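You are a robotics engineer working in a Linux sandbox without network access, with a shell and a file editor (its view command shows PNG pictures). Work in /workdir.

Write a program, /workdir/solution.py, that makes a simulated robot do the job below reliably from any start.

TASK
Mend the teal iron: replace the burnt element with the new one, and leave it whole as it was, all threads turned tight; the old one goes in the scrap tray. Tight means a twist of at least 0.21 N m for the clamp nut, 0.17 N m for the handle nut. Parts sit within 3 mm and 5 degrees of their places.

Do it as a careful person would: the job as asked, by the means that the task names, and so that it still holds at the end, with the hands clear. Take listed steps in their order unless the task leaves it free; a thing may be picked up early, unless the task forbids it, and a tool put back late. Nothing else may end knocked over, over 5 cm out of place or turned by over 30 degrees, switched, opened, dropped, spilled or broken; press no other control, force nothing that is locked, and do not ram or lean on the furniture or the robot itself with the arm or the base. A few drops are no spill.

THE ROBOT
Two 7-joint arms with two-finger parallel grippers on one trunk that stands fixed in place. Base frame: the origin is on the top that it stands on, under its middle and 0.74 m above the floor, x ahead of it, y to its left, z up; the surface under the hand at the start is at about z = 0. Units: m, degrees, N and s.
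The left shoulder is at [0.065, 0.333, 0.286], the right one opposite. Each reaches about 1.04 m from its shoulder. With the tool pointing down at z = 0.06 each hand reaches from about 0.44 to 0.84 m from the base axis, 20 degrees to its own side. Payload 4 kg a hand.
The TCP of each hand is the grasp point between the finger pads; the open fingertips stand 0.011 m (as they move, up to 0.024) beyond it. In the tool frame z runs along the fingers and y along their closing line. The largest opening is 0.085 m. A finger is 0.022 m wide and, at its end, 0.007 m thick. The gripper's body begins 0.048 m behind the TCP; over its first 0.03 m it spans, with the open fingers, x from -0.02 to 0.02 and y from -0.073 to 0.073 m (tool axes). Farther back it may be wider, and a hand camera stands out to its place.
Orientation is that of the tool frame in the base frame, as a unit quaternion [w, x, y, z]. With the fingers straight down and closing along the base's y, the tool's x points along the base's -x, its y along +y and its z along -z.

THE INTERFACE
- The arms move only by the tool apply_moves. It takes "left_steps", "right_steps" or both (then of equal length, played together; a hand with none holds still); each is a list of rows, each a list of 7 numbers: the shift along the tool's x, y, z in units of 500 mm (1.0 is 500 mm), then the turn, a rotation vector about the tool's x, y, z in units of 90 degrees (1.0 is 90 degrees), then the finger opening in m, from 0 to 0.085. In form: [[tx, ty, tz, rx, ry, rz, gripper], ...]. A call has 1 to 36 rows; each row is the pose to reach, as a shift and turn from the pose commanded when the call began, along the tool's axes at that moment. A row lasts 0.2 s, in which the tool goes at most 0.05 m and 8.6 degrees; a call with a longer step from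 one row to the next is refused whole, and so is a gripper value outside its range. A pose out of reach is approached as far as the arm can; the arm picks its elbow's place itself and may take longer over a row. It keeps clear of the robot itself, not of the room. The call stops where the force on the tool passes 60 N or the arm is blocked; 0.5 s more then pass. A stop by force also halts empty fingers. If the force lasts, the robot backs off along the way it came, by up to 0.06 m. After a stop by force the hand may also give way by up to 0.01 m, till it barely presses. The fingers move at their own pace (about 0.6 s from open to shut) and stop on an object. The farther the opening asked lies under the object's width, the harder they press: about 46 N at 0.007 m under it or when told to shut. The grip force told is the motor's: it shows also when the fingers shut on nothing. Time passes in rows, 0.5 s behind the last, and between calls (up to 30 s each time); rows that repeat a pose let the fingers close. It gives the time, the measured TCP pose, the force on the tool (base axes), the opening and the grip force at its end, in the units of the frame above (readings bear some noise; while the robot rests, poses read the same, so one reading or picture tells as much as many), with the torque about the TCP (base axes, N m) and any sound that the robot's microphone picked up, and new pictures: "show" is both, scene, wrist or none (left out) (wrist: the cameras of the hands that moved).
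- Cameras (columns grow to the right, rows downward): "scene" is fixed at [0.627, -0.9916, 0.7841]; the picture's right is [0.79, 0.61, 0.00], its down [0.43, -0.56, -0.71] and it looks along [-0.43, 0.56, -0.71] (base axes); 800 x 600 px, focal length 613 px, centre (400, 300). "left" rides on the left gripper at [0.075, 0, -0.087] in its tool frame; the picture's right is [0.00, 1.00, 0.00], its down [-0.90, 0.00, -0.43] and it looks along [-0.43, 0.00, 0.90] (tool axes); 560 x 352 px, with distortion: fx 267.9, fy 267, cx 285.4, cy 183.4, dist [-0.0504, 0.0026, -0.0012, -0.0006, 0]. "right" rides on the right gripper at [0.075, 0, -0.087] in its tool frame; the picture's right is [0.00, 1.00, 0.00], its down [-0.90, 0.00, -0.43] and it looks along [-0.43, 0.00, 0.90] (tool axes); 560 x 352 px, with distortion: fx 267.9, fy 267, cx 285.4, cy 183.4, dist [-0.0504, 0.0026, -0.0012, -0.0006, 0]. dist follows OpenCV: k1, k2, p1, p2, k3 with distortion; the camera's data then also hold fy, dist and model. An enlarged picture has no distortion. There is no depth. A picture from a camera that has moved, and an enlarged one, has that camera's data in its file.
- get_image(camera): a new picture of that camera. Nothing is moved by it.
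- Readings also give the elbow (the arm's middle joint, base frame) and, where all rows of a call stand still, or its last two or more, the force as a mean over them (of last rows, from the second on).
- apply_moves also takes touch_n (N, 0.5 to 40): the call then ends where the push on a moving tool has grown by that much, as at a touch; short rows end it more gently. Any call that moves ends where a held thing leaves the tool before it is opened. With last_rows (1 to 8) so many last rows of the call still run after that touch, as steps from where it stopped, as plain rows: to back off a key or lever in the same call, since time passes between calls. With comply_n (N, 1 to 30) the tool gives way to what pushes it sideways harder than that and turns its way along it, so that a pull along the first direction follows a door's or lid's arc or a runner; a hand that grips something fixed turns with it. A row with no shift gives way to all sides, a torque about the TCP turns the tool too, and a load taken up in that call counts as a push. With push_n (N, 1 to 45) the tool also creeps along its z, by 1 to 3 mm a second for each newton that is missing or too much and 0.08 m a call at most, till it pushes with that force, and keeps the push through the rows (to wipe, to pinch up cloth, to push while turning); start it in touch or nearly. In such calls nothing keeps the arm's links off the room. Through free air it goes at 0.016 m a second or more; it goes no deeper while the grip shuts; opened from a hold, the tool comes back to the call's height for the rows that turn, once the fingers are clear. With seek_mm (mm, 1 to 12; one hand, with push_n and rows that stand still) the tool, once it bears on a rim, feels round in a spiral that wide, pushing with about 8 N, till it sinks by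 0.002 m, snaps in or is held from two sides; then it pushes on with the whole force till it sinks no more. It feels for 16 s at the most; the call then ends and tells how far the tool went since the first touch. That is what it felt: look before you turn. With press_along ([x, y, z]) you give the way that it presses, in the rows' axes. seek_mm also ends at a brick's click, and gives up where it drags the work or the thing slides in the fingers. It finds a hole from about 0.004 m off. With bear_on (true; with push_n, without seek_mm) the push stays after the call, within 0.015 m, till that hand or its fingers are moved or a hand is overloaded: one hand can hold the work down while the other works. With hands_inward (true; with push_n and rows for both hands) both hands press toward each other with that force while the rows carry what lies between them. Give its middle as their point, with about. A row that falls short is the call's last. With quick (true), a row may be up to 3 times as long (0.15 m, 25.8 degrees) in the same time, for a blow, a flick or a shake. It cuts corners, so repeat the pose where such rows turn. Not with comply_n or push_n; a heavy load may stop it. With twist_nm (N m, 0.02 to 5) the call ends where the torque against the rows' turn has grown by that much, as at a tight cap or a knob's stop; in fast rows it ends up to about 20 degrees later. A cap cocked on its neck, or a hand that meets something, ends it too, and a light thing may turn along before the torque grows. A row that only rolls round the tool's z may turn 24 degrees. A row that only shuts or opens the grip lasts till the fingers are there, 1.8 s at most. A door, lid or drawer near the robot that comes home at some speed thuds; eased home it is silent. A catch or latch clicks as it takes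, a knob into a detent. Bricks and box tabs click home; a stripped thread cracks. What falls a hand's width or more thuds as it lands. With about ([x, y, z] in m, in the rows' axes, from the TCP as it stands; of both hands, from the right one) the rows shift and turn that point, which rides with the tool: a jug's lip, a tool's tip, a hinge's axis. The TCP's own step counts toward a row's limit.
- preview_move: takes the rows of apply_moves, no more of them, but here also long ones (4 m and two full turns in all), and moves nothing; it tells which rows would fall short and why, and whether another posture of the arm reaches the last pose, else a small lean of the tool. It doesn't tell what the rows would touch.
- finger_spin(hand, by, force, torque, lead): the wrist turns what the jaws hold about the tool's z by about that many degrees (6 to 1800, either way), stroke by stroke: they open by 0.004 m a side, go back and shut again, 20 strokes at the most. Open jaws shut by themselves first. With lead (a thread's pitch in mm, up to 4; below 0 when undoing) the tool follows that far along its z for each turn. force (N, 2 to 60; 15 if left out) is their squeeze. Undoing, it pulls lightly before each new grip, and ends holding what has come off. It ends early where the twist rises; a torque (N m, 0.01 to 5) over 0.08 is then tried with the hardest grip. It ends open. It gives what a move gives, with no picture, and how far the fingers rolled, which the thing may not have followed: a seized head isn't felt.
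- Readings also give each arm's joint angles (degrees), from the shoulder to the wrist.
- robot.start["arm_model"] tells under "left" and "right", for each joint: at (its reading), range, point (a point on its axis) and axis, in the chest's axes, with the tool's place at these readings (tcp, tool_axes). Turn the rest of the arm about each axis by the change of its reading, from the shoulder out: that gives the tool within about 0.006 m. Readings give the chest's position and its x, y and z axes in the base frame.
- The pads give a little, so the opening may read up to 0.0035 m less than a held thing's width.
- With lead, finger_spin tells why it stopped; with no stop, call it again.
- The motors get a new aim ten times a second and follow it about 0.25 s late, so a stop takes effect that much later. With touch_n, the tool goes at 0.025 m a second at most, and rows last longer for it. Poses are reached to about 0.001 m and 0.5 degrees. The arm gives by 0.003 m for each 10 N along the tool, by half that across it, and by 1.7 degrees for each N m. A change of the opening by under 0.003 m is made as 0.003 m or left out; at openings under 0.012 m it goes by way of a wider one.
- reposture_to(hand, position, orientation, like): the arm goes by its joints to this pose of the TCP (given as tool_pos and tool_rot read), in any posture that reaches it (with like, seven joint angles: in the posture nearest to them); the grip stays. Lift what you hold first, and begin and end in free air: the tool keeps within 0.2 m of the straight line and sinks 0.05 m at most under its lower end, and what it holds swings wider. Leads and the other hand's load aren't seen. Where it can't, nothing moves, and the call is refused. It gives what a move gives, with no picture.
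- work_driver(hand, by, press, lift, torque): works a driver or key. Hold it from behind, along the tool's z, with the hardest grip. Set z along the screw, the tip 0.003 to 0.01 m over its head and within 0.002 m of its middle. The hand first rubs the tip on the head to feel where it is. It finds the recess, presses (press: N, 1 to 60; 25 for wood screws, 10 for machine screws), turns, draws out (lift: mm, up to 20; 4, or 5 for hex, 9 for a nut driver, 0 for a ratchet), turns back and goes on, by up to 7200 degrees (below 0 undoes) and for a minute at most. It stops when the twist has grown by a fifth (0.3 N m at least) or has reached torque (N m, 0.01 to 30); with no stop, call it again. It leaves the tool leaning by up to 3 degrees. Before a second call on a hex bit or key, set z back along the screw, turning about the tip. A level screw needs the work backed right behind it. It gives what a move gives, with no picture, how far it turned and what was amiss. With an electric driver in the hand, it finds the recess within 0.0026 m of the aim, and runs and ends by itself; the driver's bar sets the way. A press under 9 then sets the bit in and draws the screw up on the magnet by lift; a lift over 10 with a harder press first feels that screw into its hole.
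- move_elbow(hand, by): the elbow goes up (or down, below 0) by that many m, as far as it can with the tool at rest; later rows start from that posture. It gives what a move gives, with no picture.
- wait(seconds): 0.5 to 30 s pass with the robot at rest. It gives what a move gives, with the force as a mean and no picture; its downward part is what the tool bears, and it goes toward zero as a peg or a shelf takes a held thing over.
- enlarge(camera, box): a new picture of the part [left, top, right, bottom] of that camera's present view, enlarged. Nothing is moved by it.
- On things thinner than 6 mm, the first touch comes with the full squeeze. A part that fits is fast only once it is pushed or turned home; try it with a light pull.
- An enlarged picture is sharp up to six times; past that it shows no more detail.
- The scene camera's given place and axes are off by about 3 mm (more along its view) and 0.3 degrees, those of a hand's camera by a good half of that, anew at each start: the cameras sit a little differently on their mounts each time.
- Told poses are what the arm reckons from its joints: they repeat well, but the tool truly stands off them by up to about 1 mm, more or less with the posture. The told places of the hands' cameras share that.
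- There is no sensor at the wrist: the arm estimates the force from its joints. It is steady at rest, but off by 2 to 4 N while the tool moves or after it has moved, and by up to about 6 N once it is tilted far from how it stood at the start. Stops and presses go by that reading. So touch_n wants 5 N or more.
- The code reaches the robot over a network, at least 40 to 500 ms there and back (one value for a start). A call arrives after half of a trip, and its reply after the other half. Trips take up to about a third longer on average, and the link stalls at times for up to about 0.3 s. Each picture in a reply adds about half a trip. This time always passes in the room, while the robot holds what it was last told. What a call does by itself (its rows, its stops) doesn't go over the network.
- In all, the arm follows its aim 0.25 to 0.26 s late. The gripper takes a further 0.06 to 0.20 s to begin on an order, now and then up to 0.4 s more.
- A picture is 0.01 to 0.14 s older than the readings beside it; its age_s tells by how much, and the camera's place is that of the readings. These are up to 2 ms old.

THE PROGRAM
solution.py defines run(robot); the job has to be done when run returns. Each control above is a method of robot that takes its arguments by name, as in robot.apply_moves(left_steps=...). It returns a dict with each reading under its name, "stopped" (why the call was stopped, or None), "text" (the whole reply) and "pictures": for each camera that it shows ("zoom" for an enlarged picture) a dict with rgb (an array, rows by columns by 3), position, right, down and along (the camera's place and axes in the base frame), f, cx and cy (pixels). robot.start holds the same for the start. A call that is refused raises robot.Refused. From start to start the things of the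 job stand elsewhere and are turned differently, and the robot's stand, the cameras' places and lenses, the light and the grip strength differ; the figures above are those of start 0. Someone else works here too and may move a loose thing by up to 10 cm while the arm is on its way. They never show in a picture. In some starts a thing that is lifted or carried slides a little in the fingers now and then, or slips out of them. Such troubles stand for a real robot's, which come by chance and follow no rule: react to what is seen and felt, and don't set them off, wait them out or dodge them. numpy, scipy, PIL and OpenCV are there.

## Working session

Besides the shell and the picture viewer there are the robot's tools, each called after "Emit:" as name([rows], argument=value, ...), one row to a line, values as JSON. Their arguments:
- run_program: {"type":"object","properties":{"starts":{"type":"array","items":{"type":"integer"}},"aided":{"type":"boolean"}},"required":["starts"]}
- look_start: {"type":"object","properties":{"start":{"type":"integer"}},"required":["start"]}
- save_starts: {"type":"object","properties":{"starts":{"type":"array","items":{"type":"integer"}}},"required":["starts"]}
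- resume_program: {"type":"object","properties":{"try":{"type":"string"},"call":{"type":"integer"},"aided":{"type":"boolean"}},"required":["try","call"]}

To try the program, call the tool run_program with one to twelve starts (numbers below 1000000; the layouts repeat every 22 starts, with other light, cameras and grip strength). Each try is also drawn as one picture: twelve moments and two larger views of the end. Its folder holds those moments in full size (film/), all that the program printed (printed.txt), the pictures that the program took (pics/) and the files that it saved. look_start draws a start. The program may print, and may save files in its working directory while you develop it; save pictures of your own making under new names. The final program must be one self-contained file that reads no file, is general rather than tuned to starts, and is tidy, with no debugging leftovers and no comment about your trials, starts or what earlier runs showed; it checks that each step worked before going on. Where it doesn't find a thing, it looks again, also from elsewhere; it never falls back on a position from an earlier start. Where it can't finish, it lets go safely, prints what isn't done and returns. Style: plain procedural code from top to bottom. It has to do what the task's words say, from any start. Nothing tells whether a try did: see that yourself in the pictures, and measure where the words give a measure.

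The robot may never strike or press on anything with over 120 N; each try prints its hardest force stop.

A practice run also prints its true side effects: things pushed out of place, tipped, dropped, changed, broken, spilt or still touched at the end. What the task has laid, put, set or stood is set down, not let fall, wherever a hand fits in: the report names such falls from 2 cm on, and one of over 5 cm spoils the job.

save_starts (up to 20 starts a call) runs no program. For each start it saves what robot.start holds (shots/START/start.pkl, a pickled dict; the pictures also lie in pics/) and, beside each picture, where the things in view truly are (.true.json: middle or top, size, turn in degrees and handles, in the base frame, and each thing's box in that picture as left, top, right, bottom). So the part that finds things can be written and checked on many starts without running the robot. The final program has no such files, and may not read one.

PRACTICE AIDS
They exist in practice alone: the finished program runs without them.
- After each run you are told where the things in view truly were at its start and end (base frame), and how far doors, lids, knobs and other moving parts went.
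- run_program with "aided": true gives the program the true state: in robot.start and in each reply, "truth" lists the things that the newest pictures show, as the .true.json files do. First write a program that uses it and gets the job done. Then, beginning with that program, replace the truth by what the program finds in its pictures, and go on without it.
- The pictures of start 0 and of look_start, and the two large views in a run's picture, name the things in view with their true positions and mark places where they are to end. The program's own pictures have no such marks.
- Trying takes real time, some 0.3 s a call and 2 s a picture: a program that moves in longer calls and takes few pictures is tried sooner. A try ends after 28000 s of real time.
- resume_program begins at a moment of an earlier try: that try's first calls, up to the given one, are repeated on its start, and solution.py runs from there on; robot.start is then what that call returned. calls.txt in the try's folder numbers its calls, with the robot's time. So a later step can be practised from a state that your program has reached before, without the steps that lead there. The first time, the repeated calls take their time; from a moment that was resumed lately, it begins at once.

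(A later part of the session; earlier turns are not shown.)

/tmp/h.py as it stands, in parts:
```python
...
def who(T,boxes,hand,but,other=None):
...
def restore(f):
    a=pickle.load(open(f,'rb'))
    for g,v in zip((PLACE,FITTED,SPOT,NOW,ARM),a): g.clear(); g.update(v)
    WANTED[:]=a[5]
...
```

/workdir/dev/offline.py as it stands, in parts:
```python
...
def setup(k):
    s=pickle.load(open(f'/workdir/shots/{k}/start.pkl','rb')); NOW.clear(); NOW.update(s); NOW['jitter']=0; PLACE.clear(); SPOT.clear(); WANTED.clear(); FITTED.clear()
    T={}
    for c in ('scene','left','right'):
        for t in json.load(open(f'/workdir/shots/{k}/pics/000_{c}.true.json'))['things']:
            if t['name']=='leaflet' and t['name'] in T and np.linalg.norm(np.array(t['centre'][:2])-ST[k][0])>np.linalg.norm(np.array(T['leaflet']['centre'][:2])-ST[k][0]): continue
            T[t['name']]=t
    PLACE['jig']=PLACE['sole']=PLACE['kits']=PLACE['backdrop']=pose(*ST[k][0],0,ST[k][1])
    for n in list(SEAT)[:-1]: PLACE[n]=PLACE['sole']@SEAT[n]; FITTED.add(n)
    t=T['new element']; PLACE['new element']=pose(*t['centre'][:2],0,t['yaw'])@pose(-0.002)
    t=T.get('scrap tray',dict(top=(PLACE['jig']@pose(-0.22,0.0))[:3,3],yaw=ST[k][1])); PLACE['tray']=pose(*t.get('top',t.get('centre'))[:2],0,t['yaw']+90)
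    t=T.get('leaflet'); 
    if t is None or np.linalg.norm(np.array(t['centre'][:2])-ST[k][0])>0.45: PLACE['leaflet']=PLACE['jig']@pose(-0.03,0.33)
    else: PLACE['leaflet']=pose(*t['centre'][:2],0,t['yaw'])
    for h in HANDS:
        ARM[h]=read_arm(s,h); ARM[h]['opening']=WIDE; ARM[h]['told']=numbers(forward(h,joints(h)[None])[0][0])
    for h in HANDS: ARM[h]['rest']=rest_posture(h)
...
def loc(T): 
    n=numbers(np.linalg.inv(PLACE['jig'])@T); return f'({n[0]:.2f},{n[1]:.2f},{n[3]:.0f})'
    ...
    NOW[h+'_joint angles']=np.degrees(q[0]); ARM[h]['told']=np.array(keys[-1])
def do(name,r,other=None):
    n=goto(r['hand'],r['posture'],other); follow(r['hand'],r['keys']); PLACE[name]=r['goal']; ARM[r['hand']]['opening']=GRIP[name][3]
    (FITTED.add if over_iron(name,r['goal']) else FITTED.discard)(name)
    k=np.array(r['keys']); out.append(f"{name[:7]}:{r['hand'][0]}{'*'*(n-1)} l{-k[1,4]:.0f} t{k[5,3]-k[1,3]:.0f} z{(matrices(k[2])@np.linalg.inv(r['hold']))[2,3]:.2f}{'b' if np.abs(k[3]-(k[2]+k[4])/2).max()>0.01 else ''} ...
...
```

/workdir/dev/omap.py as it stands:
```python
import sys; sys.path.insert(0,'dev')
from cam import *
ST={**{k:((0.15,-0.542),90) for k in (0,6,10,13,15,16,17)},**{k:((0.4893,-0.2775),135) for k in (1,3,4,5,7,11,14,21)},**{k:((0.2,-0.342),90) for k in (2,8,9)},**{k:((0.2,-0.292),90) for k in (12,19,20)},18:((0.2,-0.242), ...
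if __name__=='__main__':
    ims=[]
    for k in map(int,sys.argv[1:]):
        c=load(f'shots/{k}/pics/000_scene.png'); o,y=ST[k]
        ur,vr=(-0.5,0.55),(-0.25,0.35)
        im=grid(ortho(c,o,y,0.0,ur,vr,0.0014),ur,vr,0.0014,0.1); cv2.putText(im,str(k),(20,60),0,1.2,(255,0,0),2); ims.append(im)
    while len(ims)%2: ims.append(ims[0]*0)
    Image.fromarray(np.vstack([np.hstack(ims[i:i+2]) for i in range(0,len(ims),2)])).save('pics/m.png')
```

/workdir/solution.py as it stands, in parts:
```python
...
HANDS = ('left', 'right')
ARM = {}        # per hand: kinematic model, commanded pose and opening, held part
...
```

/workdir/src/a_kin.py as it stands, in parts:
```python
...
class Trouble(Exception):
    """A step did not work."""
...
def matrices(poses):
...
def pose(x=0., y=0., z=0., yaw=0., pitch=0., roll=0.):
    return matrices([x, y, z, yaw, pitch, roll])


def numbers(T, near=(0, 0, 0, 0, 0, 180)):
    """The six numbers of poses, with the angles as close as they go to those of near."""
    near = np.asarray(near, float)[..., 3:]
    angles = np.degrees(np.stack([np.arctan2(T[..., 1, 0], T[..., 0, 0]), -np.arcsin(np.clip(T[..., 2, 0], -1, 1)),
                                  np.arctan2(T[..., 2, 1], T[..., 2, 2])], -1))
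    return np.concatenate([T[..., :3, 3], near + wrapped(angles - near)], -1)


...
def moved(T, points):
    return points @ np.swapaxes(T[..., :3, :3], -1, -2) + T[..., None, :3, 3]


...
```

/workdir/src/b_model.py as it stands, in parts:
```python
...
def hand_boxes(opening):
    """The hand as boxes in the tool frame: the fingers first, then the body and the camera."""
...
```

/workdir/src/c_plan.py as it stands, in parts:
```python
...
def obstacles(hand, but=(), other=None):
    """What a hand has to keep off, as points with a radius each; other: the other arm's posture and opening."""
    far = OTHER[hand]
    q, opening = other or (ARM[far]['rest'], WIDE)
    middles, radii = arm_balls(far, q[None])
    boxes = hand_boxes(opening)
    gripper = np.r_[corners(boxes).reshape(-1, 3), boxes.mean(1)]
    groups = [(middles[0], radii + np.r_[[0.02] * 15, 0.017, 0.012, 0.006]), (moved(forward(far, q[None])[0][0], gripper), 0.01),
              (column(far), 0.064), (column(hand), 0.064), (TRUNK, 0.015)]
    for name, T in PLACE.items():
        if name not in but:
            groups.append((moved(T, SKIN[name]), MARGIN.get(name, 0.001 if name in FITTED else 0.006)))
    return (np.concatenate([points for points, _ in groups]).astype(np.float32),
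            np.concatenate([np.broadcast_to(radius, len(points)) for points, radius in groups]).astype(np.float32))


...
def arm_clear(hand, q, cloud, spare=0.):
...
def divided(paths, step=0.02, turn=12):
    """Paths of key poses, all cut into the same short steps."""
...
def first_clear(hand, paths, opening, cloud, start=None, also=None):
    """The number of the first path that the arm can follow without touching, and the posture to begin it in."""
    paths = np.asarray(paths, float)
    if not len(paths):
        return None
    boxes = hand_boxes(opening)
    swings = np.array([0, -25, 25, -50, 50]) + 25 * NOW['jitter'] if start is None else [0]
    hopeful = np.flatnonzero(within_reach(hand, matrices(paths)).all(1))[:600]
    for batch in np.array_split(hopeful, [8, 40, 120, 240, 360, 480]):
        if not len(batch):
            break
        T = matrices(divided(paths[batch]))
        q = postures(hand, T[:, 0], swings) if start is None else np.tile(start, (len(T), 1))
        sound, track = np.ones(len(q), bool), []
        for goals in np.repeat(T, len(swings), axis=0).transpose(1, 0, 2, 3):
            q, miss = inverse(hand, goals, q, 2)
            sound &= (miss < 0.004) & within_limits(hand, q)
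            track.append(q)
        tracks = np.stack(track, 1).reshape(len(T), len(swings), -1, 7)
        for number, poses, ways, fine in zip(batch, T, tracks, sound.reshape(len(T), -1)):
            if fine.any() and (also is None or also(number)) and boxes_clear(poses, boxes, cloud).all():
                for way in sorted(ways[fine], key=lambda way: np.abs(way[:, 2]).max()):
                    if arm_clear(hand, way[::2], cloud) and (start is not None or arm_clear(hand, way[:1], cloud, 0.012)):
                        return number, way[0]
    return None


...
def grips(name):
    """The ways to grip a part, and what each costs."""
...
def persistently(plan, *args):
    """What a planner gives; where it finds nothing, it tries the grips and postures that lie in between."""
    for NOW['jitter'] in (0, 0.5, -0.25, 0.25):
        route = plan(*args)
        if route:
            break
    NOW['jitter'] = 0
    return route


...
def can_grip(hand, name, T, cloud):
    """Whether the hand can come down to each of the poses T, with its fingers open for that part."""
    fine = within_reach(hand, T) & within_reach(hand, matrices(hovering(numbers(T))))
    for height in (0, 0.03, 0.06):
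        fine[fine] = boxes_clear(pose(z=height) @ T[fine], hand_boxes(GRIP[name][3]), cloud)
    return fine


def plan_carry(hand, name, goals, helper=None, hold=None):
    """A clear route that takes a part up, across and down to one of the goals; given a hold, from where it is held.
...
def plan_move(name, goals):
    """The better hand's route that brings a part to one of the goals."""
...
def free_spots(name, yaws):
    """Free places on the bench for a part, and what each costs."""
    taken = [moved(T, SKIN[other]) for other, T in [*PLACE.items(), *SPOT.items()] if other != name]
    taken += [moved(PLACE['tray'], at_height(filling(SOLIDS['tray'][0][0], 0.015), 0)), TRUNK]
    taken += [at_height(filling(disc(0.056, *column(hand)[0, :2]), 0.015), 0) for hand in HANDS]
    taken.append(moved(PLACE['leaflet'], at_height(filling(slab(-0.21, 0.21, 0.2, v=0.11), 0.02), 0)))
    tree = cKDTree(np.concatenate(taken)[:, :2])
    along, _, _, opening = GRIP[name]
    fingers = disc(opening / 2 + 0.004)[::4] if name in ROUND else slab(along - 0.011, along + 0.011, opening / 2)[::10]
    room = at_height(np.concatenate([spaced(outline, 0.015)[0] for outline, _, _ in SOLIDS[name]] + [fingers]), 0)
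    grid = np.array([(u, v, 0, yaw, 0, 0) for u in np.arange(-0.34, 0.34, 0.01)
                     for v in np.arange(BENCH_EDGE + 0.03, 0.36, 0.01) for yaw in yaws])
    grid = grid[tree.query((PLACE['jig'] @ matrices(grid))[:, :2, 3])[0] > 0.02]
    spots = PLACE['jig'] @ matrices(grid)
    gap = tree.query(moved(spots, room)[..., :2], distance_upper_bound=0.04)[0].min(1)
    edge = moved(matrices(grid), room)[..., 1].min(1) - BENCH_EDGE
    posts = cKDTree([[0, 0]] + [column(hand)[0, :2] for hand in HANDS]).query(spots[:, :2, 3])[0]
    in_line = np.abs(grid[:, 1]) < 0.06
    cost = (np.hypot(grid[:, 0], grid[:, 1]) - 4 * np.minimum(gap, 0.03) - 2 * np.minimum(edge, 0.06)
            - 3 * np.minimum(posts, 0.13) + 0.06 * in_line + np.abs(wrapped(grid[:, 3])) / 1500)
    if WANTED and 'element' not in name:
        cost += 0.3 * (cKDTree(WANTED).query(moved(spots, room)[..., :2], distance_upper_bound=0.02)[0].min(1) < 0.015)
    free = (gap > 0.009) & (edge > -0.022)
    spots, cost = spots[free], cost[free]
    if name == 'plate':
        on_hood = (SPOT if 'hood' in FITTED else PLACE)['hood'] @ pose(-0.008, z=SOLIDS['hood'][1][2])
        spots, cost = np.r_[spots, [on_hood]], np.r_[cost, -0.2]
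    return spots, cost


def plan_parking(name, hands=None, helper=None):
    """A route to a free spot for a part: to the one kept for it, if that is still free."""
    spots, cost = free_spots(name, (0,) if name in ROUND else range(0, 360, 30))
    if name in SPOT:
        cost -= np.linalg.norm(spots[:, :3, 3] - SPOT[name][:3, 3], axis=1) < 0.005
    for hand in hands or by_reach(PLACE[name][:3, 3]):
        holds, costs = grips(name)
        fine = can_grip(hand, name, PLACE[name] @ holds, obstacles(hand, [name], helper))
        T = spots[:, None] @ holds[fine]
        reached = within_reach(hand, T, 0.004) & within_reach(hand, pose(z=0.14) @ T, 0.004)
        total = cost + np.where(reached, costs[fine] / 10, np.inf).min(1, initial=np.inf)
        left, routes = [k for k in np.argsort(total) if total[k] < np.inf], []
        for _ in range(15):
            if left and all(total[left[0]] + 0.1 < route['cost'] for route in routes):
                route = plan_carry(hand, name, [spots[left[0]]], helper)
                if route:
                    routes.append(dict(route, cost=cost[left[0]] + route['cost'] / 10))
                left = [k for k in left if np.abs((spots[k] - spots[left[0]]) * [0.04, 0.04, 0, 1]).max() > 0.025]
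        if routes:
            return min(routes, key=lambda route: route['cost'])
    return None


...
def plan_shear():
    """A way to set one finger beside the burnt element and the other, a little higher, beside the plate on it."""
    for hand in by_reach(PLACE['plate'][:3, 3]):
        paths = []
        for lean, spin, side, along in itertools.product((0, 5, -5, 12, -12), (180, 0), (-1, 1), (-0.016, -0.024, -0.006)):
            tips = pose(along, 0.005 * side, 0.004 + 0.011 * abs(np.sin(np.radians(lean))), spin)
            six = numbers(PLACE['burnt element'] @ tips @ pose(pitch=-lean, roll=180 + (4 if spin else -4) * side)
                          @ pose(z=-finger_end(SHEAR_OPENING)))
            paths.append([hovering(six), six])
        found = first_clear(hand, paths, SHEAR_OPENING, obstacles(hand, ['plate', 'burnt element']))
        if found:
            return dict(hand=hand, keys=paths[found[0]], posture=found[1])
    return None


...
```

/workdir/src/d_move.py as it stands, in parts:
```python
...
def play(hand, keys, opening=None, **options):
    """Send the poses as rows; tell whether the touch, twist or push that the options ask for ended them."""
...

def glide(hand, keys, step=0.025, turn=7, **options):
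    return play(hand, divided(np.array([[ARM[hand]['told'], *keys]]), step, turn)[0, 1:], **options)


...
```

```bash
cd /workdir; export OMP_NUM_THREADS=1; sed -i 's/tips = pose(along, 0.005 \* side, 0.004 +/tips = pose(along, 0.005 * side, 0.007 +/' src/c_plan.py; cat > /tmp/d5.py <<'E'
exec(open('/tmp/h.py').read())
restore('/tmp/st8.pkl')
g=PLACE['sole']@SEAT['clamp nut']@pose(z=0.007)
holds,c=grips('clamp nut')
for h in HANDS: print(can_grip(h,'clamp nut',g@holds,obstacles(h,['clamp nut'])).reshape(12,7).T*1)
PLACE['clamp nut']=g; r=plan_parking('clamp nut'); print(r['keys'],np.degrees(r['posture']))
PLACE['clamp nut']=PLACE['jig']@pose(0.0,-0.12)
first_clear=first_clear_dbg
plan_move('clamp nut',[g])
E
python /tmp/d5.py
```

```text
[[1 1 0 0 0 1 1 1 1 0 1 1]
 [0 0 0 0 0 1 1 1 0 0 0 0]
 [1 1 0 0 0 0 0 0 0 0 0 1]
 [0 0 0 0 0 1 1 0 0 0 0 0]
 [1 0 0 0 0 0 0 0 0 0 0 1]
 [0 0 0 0 0 0 0 0 0 0 0 0]
 [0 0 0 0 0 0 0 0 0 0 0 0]]
[[0 0 0 0 0 0 0 0 0 0 0 0]
 [0 0 0 0 0 0 0 0 0 0 0 0]
 [0 0 0 0 0 0 0 0 0 0 0 0]
 [0 0 0 0 0 0 0 0 0 0 0 0]
 [0 0 0 0 0 0 0 0 0 0 0 0]
 [0 0 0 1 0 0 0 0 0 0 0 0]
 [0 0 0 0 0 0 0 0 0 1 0 0]]
[[  0.2    -0.342   0.17  -30.      0.    180.   ]
 [  0.2    -0.342   0.065 -30.      0.    180.   ]
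 [  0.2    -0.342   0.114 -30.      0.    180.   ]
 [  0.288  -0.215   0.114 -30.      0.    180.   ]
 [  0.3    -0.062   0.114 -30.      0.    180.   ]
 [  0.3    -0.062   0.028 -30.      0.    180.   ]
 [  0.3    -0.062   0.17  -30.      0.    180.   ]] [ 78.129  62.219   0.     28.203   0.004  89.578 -48.147]
paths 435 hopeful 219
left Counter({'ok/spare': 109, 'hand': 58, 'limits': 39, 'arm': 11, 'miss': 2}) [[-270.0, 6.0], [-270.0, 14.0], [-240.0, 6.0], [-240.0, 14.0], [-210.0, 6.0], [-210.0, 14.0], [-180.0, 14.0], [-120.0, -14.0], [-120.0, -6.0], [-90.0, -14.0], [-90.0, -6.0], [-60.0, -14.0]]
paths 150 hopeful 118
right Counter({'ok/spare': 78, 'limits': 22, 'miss': 12, 'part': 4, 'arm': 2}) [[-180.0, -24.0], [-90.0, -24.0], [-90.0, 24.0], [-0.0, 24.0], [90.0, -24.0], [90.0, 24.0]]
```

```bash
cd /workdir; export OMP_NUM_THREADS=1; python - <<'E'
s=open('src/c_plan.py').read()
s=s.replace("(start is not None or arm_clear(hand, way[:1], cloud, 0.012))","(start is not None or arm_clear(hand, way[[0, -1]], cloud, 0.012))")
open('src/c_plan.py','w').write(s)
s=open('src/d_move.py').read()
s=s.replace("""def glide(hand, keys, step=0.025, turn=7, **options):
    return play(hand, divided(np.array([[ARM[hand]['told'], *keys]]), step, turn)[0, 1:], **options)""","""def glide(hand, keys, step=0.025, turn=7, opening=None, **options):
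    return play(hand, divided(np.array([[ARM[hand]['told'], *keys]]), step, turn)[0, 1:], opening, **options)""")
open('src/d_move.py','w').write(s)
E
(python dev/offline.py 0 9 12 19 > /tmp/o1.txt 2>&1 &) ; python dev/offline.py 8 2 20 18; sleep 1; cat /tmp/o1.txt
```

```text
8 498s spots 49s rear nu:l l24 t0 z0.15(-0.10,-0.13,0) <hold r (-0.05,0.00,-180) l-45 o0.024> [clamp l** l-0 s80] <shear l[  -0.006   -0.006    0.037 -180.       0.     176.   ]> burnt e:r l-24 t-90 z0.15(-0.22,0.00,-90) new ele:r l42 t38 z0.15 FAILED no way back clamp nut
2 51s spots 37s <hold r (-0.05,0.00,-180) l-45 o0.024> <shear l[  -0.006   -0.006    0.037 -180.       0.     176.   ]> burnt e:r l-24 t-61 z0.15(-0.23,-0.02,-61) new ele:r l20 t-70 z0.15
Still running in the background as job /tmp/bash_jobs.1000/88282e101939 (pid 4506).
```

```bash
cd /workdir; export OMP_NUM_THREADS=1; kill -- -$(cat /tmp/bash_jobs.1000/88282e101939/pid); cat /tmp/o1.txt; python - <<'E'
s=open('src/c_plan.py').read()
s=s.replace("""    for NOW['jitter'] in (0, 0.5, -0.25, 0.25):
        route = plan(*args)
        if route:
            break
    NOW['jitter'] = 0
""","""    for NOW['jitter'], NOW['backward'] in ((0, False), (0, True), (0.5, False), (-0.25, True), (0.25, False)):
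        route = plan(*args)
        if route:
            break
    NOW['jitter'], NOW['backward'] = 0, False
""")
s=s.replace("""    boxes = hand_boxes(opening)
    swings =""","""    boxes, backward = hand_boxes(opening), NOW['backward'] and start is None
    swings =""")
s=s.replace("T = matrices(divided(paths[batch]))\n","T = matrices(divided(paths[batch])[:, ::-1 if backward else 1])\n")
s=s.replace("return number, way[0]","return number, way[-1 if backward else 0]")
open('src/c_plan.py','w').write(s)
s=open('dev/offline.py').read()
s=s.replace("NOW['jitter']=0;","NOW['jitter']=0; NOW['backward']=False;")
open('dev/offline.py','w').write(s)
E
cat > /tmp/d5.py <<'E'
exec(open('/tmp/h.py').read())
restore('/tmp/st8.pkl'); NOW['backward']=True
g=PLACE['sole']@SEAT['clamp nut']@pose(z=0.007)
print(loc(PLACE['clamp nut']))
t=time.time(); r=plan_move('clamp nut',[g]); print(r and (r['keys'],np.degrees(r['posture'])),time.time()-t)
E
python /tmp/d5.py
```

```text
0 17s spots 7s <hold l (0.04,-0.02,140) l55 o0> <shear r[  -0.016   -0.006    0.037 -180.       0.     176.   ]> burnt e:r l-18 t-81 z0.15(-0.21,-0.02,-81) new ele:r l42 t42 z0.15
Traceback (most recent call last):
  File "/workdir/dev/offline.py", line 68, in <module>
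    else: do(name,persistently(plan_parking,name))
          ~~^^^^^^^^^^^^^^^^^^^^^^^^^^^^^^^^^^^^^^
  File "/workdir/dev/offline.py", line 37, in do
    n=goto(r['hand'],r['posture'],other); follow(r['hand'],r['keys']); PLACE[name]=r['goal']; ARM[r['hand']]['opening']=GRIP[name][3]
           ~^^^^^^^^
TypeError: 'NoneType' object is not subscriptable
(0.24,0.22,-150)
(array([[ -0.02 ,  -0.104,   0.17 , -90.   ,   6.   , 180.   ],
       [ -0.02 ,  -0.104,   0.029, -90.   ,   6.   , 180.   ],
       [ -0.02 ,  -0.104,   0.115, -90.   ,   6.   , 180.   ],
       [  0.12 ,  -0.195,   0.115, -15.   ,   6.   , 180.   ],
       [  0.201,  -0.34 ,   0.115,  60.   ,   6.   , 180.   ],
       [  0.201,  -0.34 ,   0.066,  60.   ,   6.   , 180.   ],
       [  0.201,  -0.34 ,   0.17 ,  60.   ,   6.   , 180.   ]]), array([ 60.193,  58.043, -82.145,  91.709,  52.907,  85.689, -56.964])) 1.1282985210418701
```

```bash
cd /workdir; export OMP_NUM_THREADS=1; python - <<'E'
s=open('dev/offline.py').read()
s=s.replace("def do(name,r,other=None):\n","def do(name,r,other=None):\n    if not r: raise Trouble('no route '+name)\n")
open('dev/offline.py','w').write(s)
E
(timeout 400 python dev/offline.py 12 19 20 18 > /tmp/o1.txt 2>&1 &) ; timeout 400 python dev/offline.py 9 8; sleep 20; cat /tmp/o1.txt; cat /tmp/off9.txt
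```

```text
9 80s spots 68s <hold r (-0.05,0.00,-180) l-45 o0.024> FAILED no route hood
8 72s spots 49s rear nu:l l24 t0 z0.15(-0.10,-0.13,0) <hold r (-0.05,0.00,-180) l-45 o0.024> [clamp l* l-0 s80] <shear l[  -0.006   -0.006    0.037 -180.       0.     176.   ]> burnt e:r l-24 t-90 z0.15(-0.22,0.00,-90) new ele:r l42 t38 z0.15
12 44s spots 29s <hold r (-0.05,-0.00,-180) l-45 o0.024> [clamp l l-0 s80] <shear l[  -0.016   -0.006    0.037 -180.       0.     176.   ]> burnt e:r l-30 t73 z0.15b(-0.21,0.02,73) new ele:r l42 t-120 z0.15 [clamp l l-0 s80]
19 38s spots 24s [rear  l l9 s80] rear nu:l l24 t45 z0.15(-0.16,-0.02,45) front n:l* l-24 t0 z0.15(-0.17,-0.07,0) <hold r (-0.05,-0.00,-180) l-45 o0.024> [clamp l** l-0 s80] <shear l[  -0.016   -0.006    0.037 -180.       0.     176.   ]> burnt e:r l-30 t85 z0.15b(-0.26,0.04,85) new ele:r l-30 t-90 z0.15 [clamp l l-0 s80]
20 57s spots 39s <hold r (-0.05,-0.00,-180) l-45 o0.024> [clamp l l-0 s80] <shear l[  -0.016   -0.006    0.037 -180.       0.     176.   ]> burnt e:r l-30 t-74 z0.15(-0.22,-0.02,-74) new ele:r l30 t-76 z0.15 [clamp l l-0 s80]
spots 68s [rear  r l-9 s120] rear nu:l l-14 t0 z0.15(0.33,-0.07,0) [front l l-0 s180] front n:l l-0 t0 z0.15b(0.19,0.18,0) handle:l** l5 t0 z0.15(0.00,-0.11,0) <hold r (-0.05,0.00,-180) l-45 o0.024> knob:l l-14 t0 z0.15b(0.15,0.13,0) FAILED no route hood
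```

View /tmp/plan09.png

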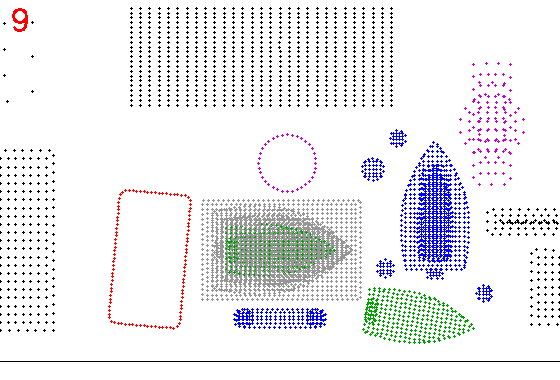

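```bash
cd /workdir; export OMP_NUM_THREADS=1; python - <<'E'
s=open('src/c_plan.py').read()
s=s.replace("""    free = (gap > 0.009) & (edge > -0.022)
""","""    kept = np.abs(spots[:, :2, 3] - SPOT[name][:2, 3]).max(1) < 0.005 if name in SPOT else False
    free = (gap > np.where(kept, 0.004, 0.009)) & (edge > -0.022)
    cost -= kept * np.abs(spots - SPOT.get(name, np.eye(4)))[:, 0, :2].max(1).__lt__(0.1 if name not in ROUND else 3)
""")
s=s.replace("""    if name in SPOT:
        cost -= np.linalg.norm(spots[:, :3, 3] - SPOT[name][:3, 3], axis=1) < 0.005
""","")
s=s.replace("""    kept = np.abs(spots[:, :2, 3] - SPOT[name][:2, 3]).max(1) < 0.005 if name in SPOT else False
    free = (gap > np.where(kept, 0.004, 0.009)) & (edge > -0.022)
    cost -= kept * np.abs(spots - SPOT.get(name, np.eye(4)))[:, 0, :2].max(1).__lt__(0.1 if name not in ROUND else 3)
    spots, cost = spots[free], cost[free]
""","""    kept = np.zeros(len(spots), bool)
    if name in SPOT:
        kept = (np.abs(spots - SPOT[name]) * [0.05 * (name not in ROUND), 0, 0, 1]).max((1, 2)) < 0.005
    free = (gap > np.where(kept, 0.004, 0.009)) & (edge > -0.022)
    spots, cost = spots[free], (cost - kept)[free]
""")
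open('src/c_plan.py','w').write(s)
E
timeout 500 python dev/offline.py 9
```

```text
9 87s spots 76s <hold r (-0.05,0.00,-180) l-45 o0.024> FAILED no route hood
```

```bash
cd /workdir; export OMP_NUM_THREADS=1; cat > /tmp/d5.py <<'E'
exec(open('/tmp/h.py').read())
restore('/tmp/st9.pkl')
print(loc(SPOT['hood']))
sp,c=free_spots('hood',range(0,360,30)); print([(loc(sp[k]),round(c[k],2)) for k in np.argsort(c)[:8]])
holds,c=grips('hood'); f=can_grip('left','hood',PLACE['hood']@holds,obstacles('left',['hood'])); print(numbers(PLACE['hood']@holds[f])[:,3:])
f2=can_grip('left','hood',SPOT['hood']@holds,obstacles('left',['hood'])); print((f&f2).sum())
for k in np.flatnonzero(f): print(who((SPOT['hood']@holds[k])[None],hand_boxes(0.054),'left',['hood']))
first_clear=first_clear_dbg
for NOW['backward'] in (0,1): plan_carry('left','hood',[SPOT['hood']])
E
python /tmp/d5.py
```

```text
(0.25,0.06,90)
[('(-0.16,0.16,0)', np.float64(-0.34)), ('(-0.17,0.16,0)', np.float64(-0.33)), ('(-0.16,0.17,0)', np.float64(-0.32)), ('(-0.18,0.16,0)', np.float64(-0.32)), ('(-0.19,0.16,0)', np.float64(-0.31)), ('(-0.17,0.17,0)', np.float64(-0.31)), ('(-0.18,0.17,0)', np.float64(-0.3)), ('(-0.20,0.16,0)', np.float64(-0.3))]
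[[ 90.   0. 180.]
 [ 90.   0. 183.]
 [ 90.   0. 177.]
 [ 90.   5. 180.]
 [ 90.   5. 183.]
 [ 90.   5. 177.]
 [ 90.  12. 180.]
 [ 90.  12. 183.]
 [ 90.  12. 177.]
 [ 90.  20. 180.]
 [ 90.  20. 183.]
 [ 90.  20. 177.]
 [-90.   0. 180.]
 [-90.   0. 183.]
 [-90.   0. 177.]
 [-90.  -5. 180.]
 [-90.  -5. 183.]
 [-90.  -5. 177.]
 [-90. -12. 180.]
 [-90. -12. 183.]
 [-90. -12. 177.]
 [-90. -20. 180.]
 [-90. -20. 183.]
 [-90. -20. 177.]]
12
[]
[]
[]
[]
[]
[]
['robot/table6']
['robot/table6']
['robot/table6']
['robot/table2', 'robot/table6']
['robot/table2', 'robot/table6']
['robot/table6']
[]
[]
[]
[]
[]
[]
['robot/table6']
['robot/table6']
['robot/table6']
['robot/table5', 'robot/table6']
['robot/table6']
['robot/table5', 'robot/table6']
paths 360 hopeful 180
left Counter({'limits': 90, 'part': 63, 'ok/spare': 25, 'hand': 2}) [[90.0, 0.0], [90.0, 5.0], [270.0, -5.0], [270.0, 0.0]]
paths 360 hopeful 180
left Counter({'limits': 90, 'part': 63, 'ok/spare': 25, 'hand': 2}) [[90.0, 0.0], [90.0, 5.0], [270.0, -5.0], [270.0, 0.0]]
```

```bash
cd /workdir; export OMP_NUM_THREADS=1; python - <<'E'
s=open('src/c_plan.py').read()
s=s.replace("""    taken = [moved(T, SKIN[other]) for other, T in [*PLACE.items(), *SPOT.items()] if other != name]
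""","""    taken = [moved(T, SKIN[other]) for other, T in [*PLACE.items(), *SPOT.items()] if other != name and T[2, 3] < 0.04]
""")
open('src/c_plan.py','w').write(s)
E
timeout 500 python dev/offline.py 9; cat /tmp/off9.txt
```

```text
9 68s spots 54s <hold r (-0.05,0.00,-180) l-45 o0.024> <shear l[  -0.006   -0.006    0.037 -180.       0.     176.   ]> burnt e:r l-24 t85 z0.15b(-0.21,-0.02,85) new ele:r l42 t9 z0.15
spots 54s [rear  r l-9 s120] rear nu:l l-14 t0 z0.15(0.33,-0.07,0) [front l l-0 s180] front n:l l-0 t0 z0.15b(0.19,0.18,0) handle:l** l5 t0 z0.15(0.00,-0.11,0) <hold r (-0.05,0.00,-180) l-45 o0.024> knob:l l-14 t0 z0.15b(0.15,0.13,0) hood:l* l-0 t90 z0.15b(0.25,0.06,90) [clamp l l-0 s100] clamp n:l l-0 t45 z0.09b(0.17,-0.03,45) <shear l[  -0.006   -0.006    0.037 -180.       0.     176.   ]> plate:l l5 t90 z0.15(0.25,0.05,90) burnt e:r l-24 t85 z0.15b(-0.21,-0.02,85) new ele:r l42 t9 z0.15 plate:l l-0 t-90 z0.15 clamp n:l l-0 t0 z0.09b [clamp l l-0 s100] hood:l l-0 t-90 z0.15 knob:l* l-0 t0 z0.15b handle:l l-5 t0 z0.15 front n:l* l-0 t0 z0.15 [front l l-0 s180] rear nu:l l-14 t0 z0.15 [rear  r l4 s120]
```

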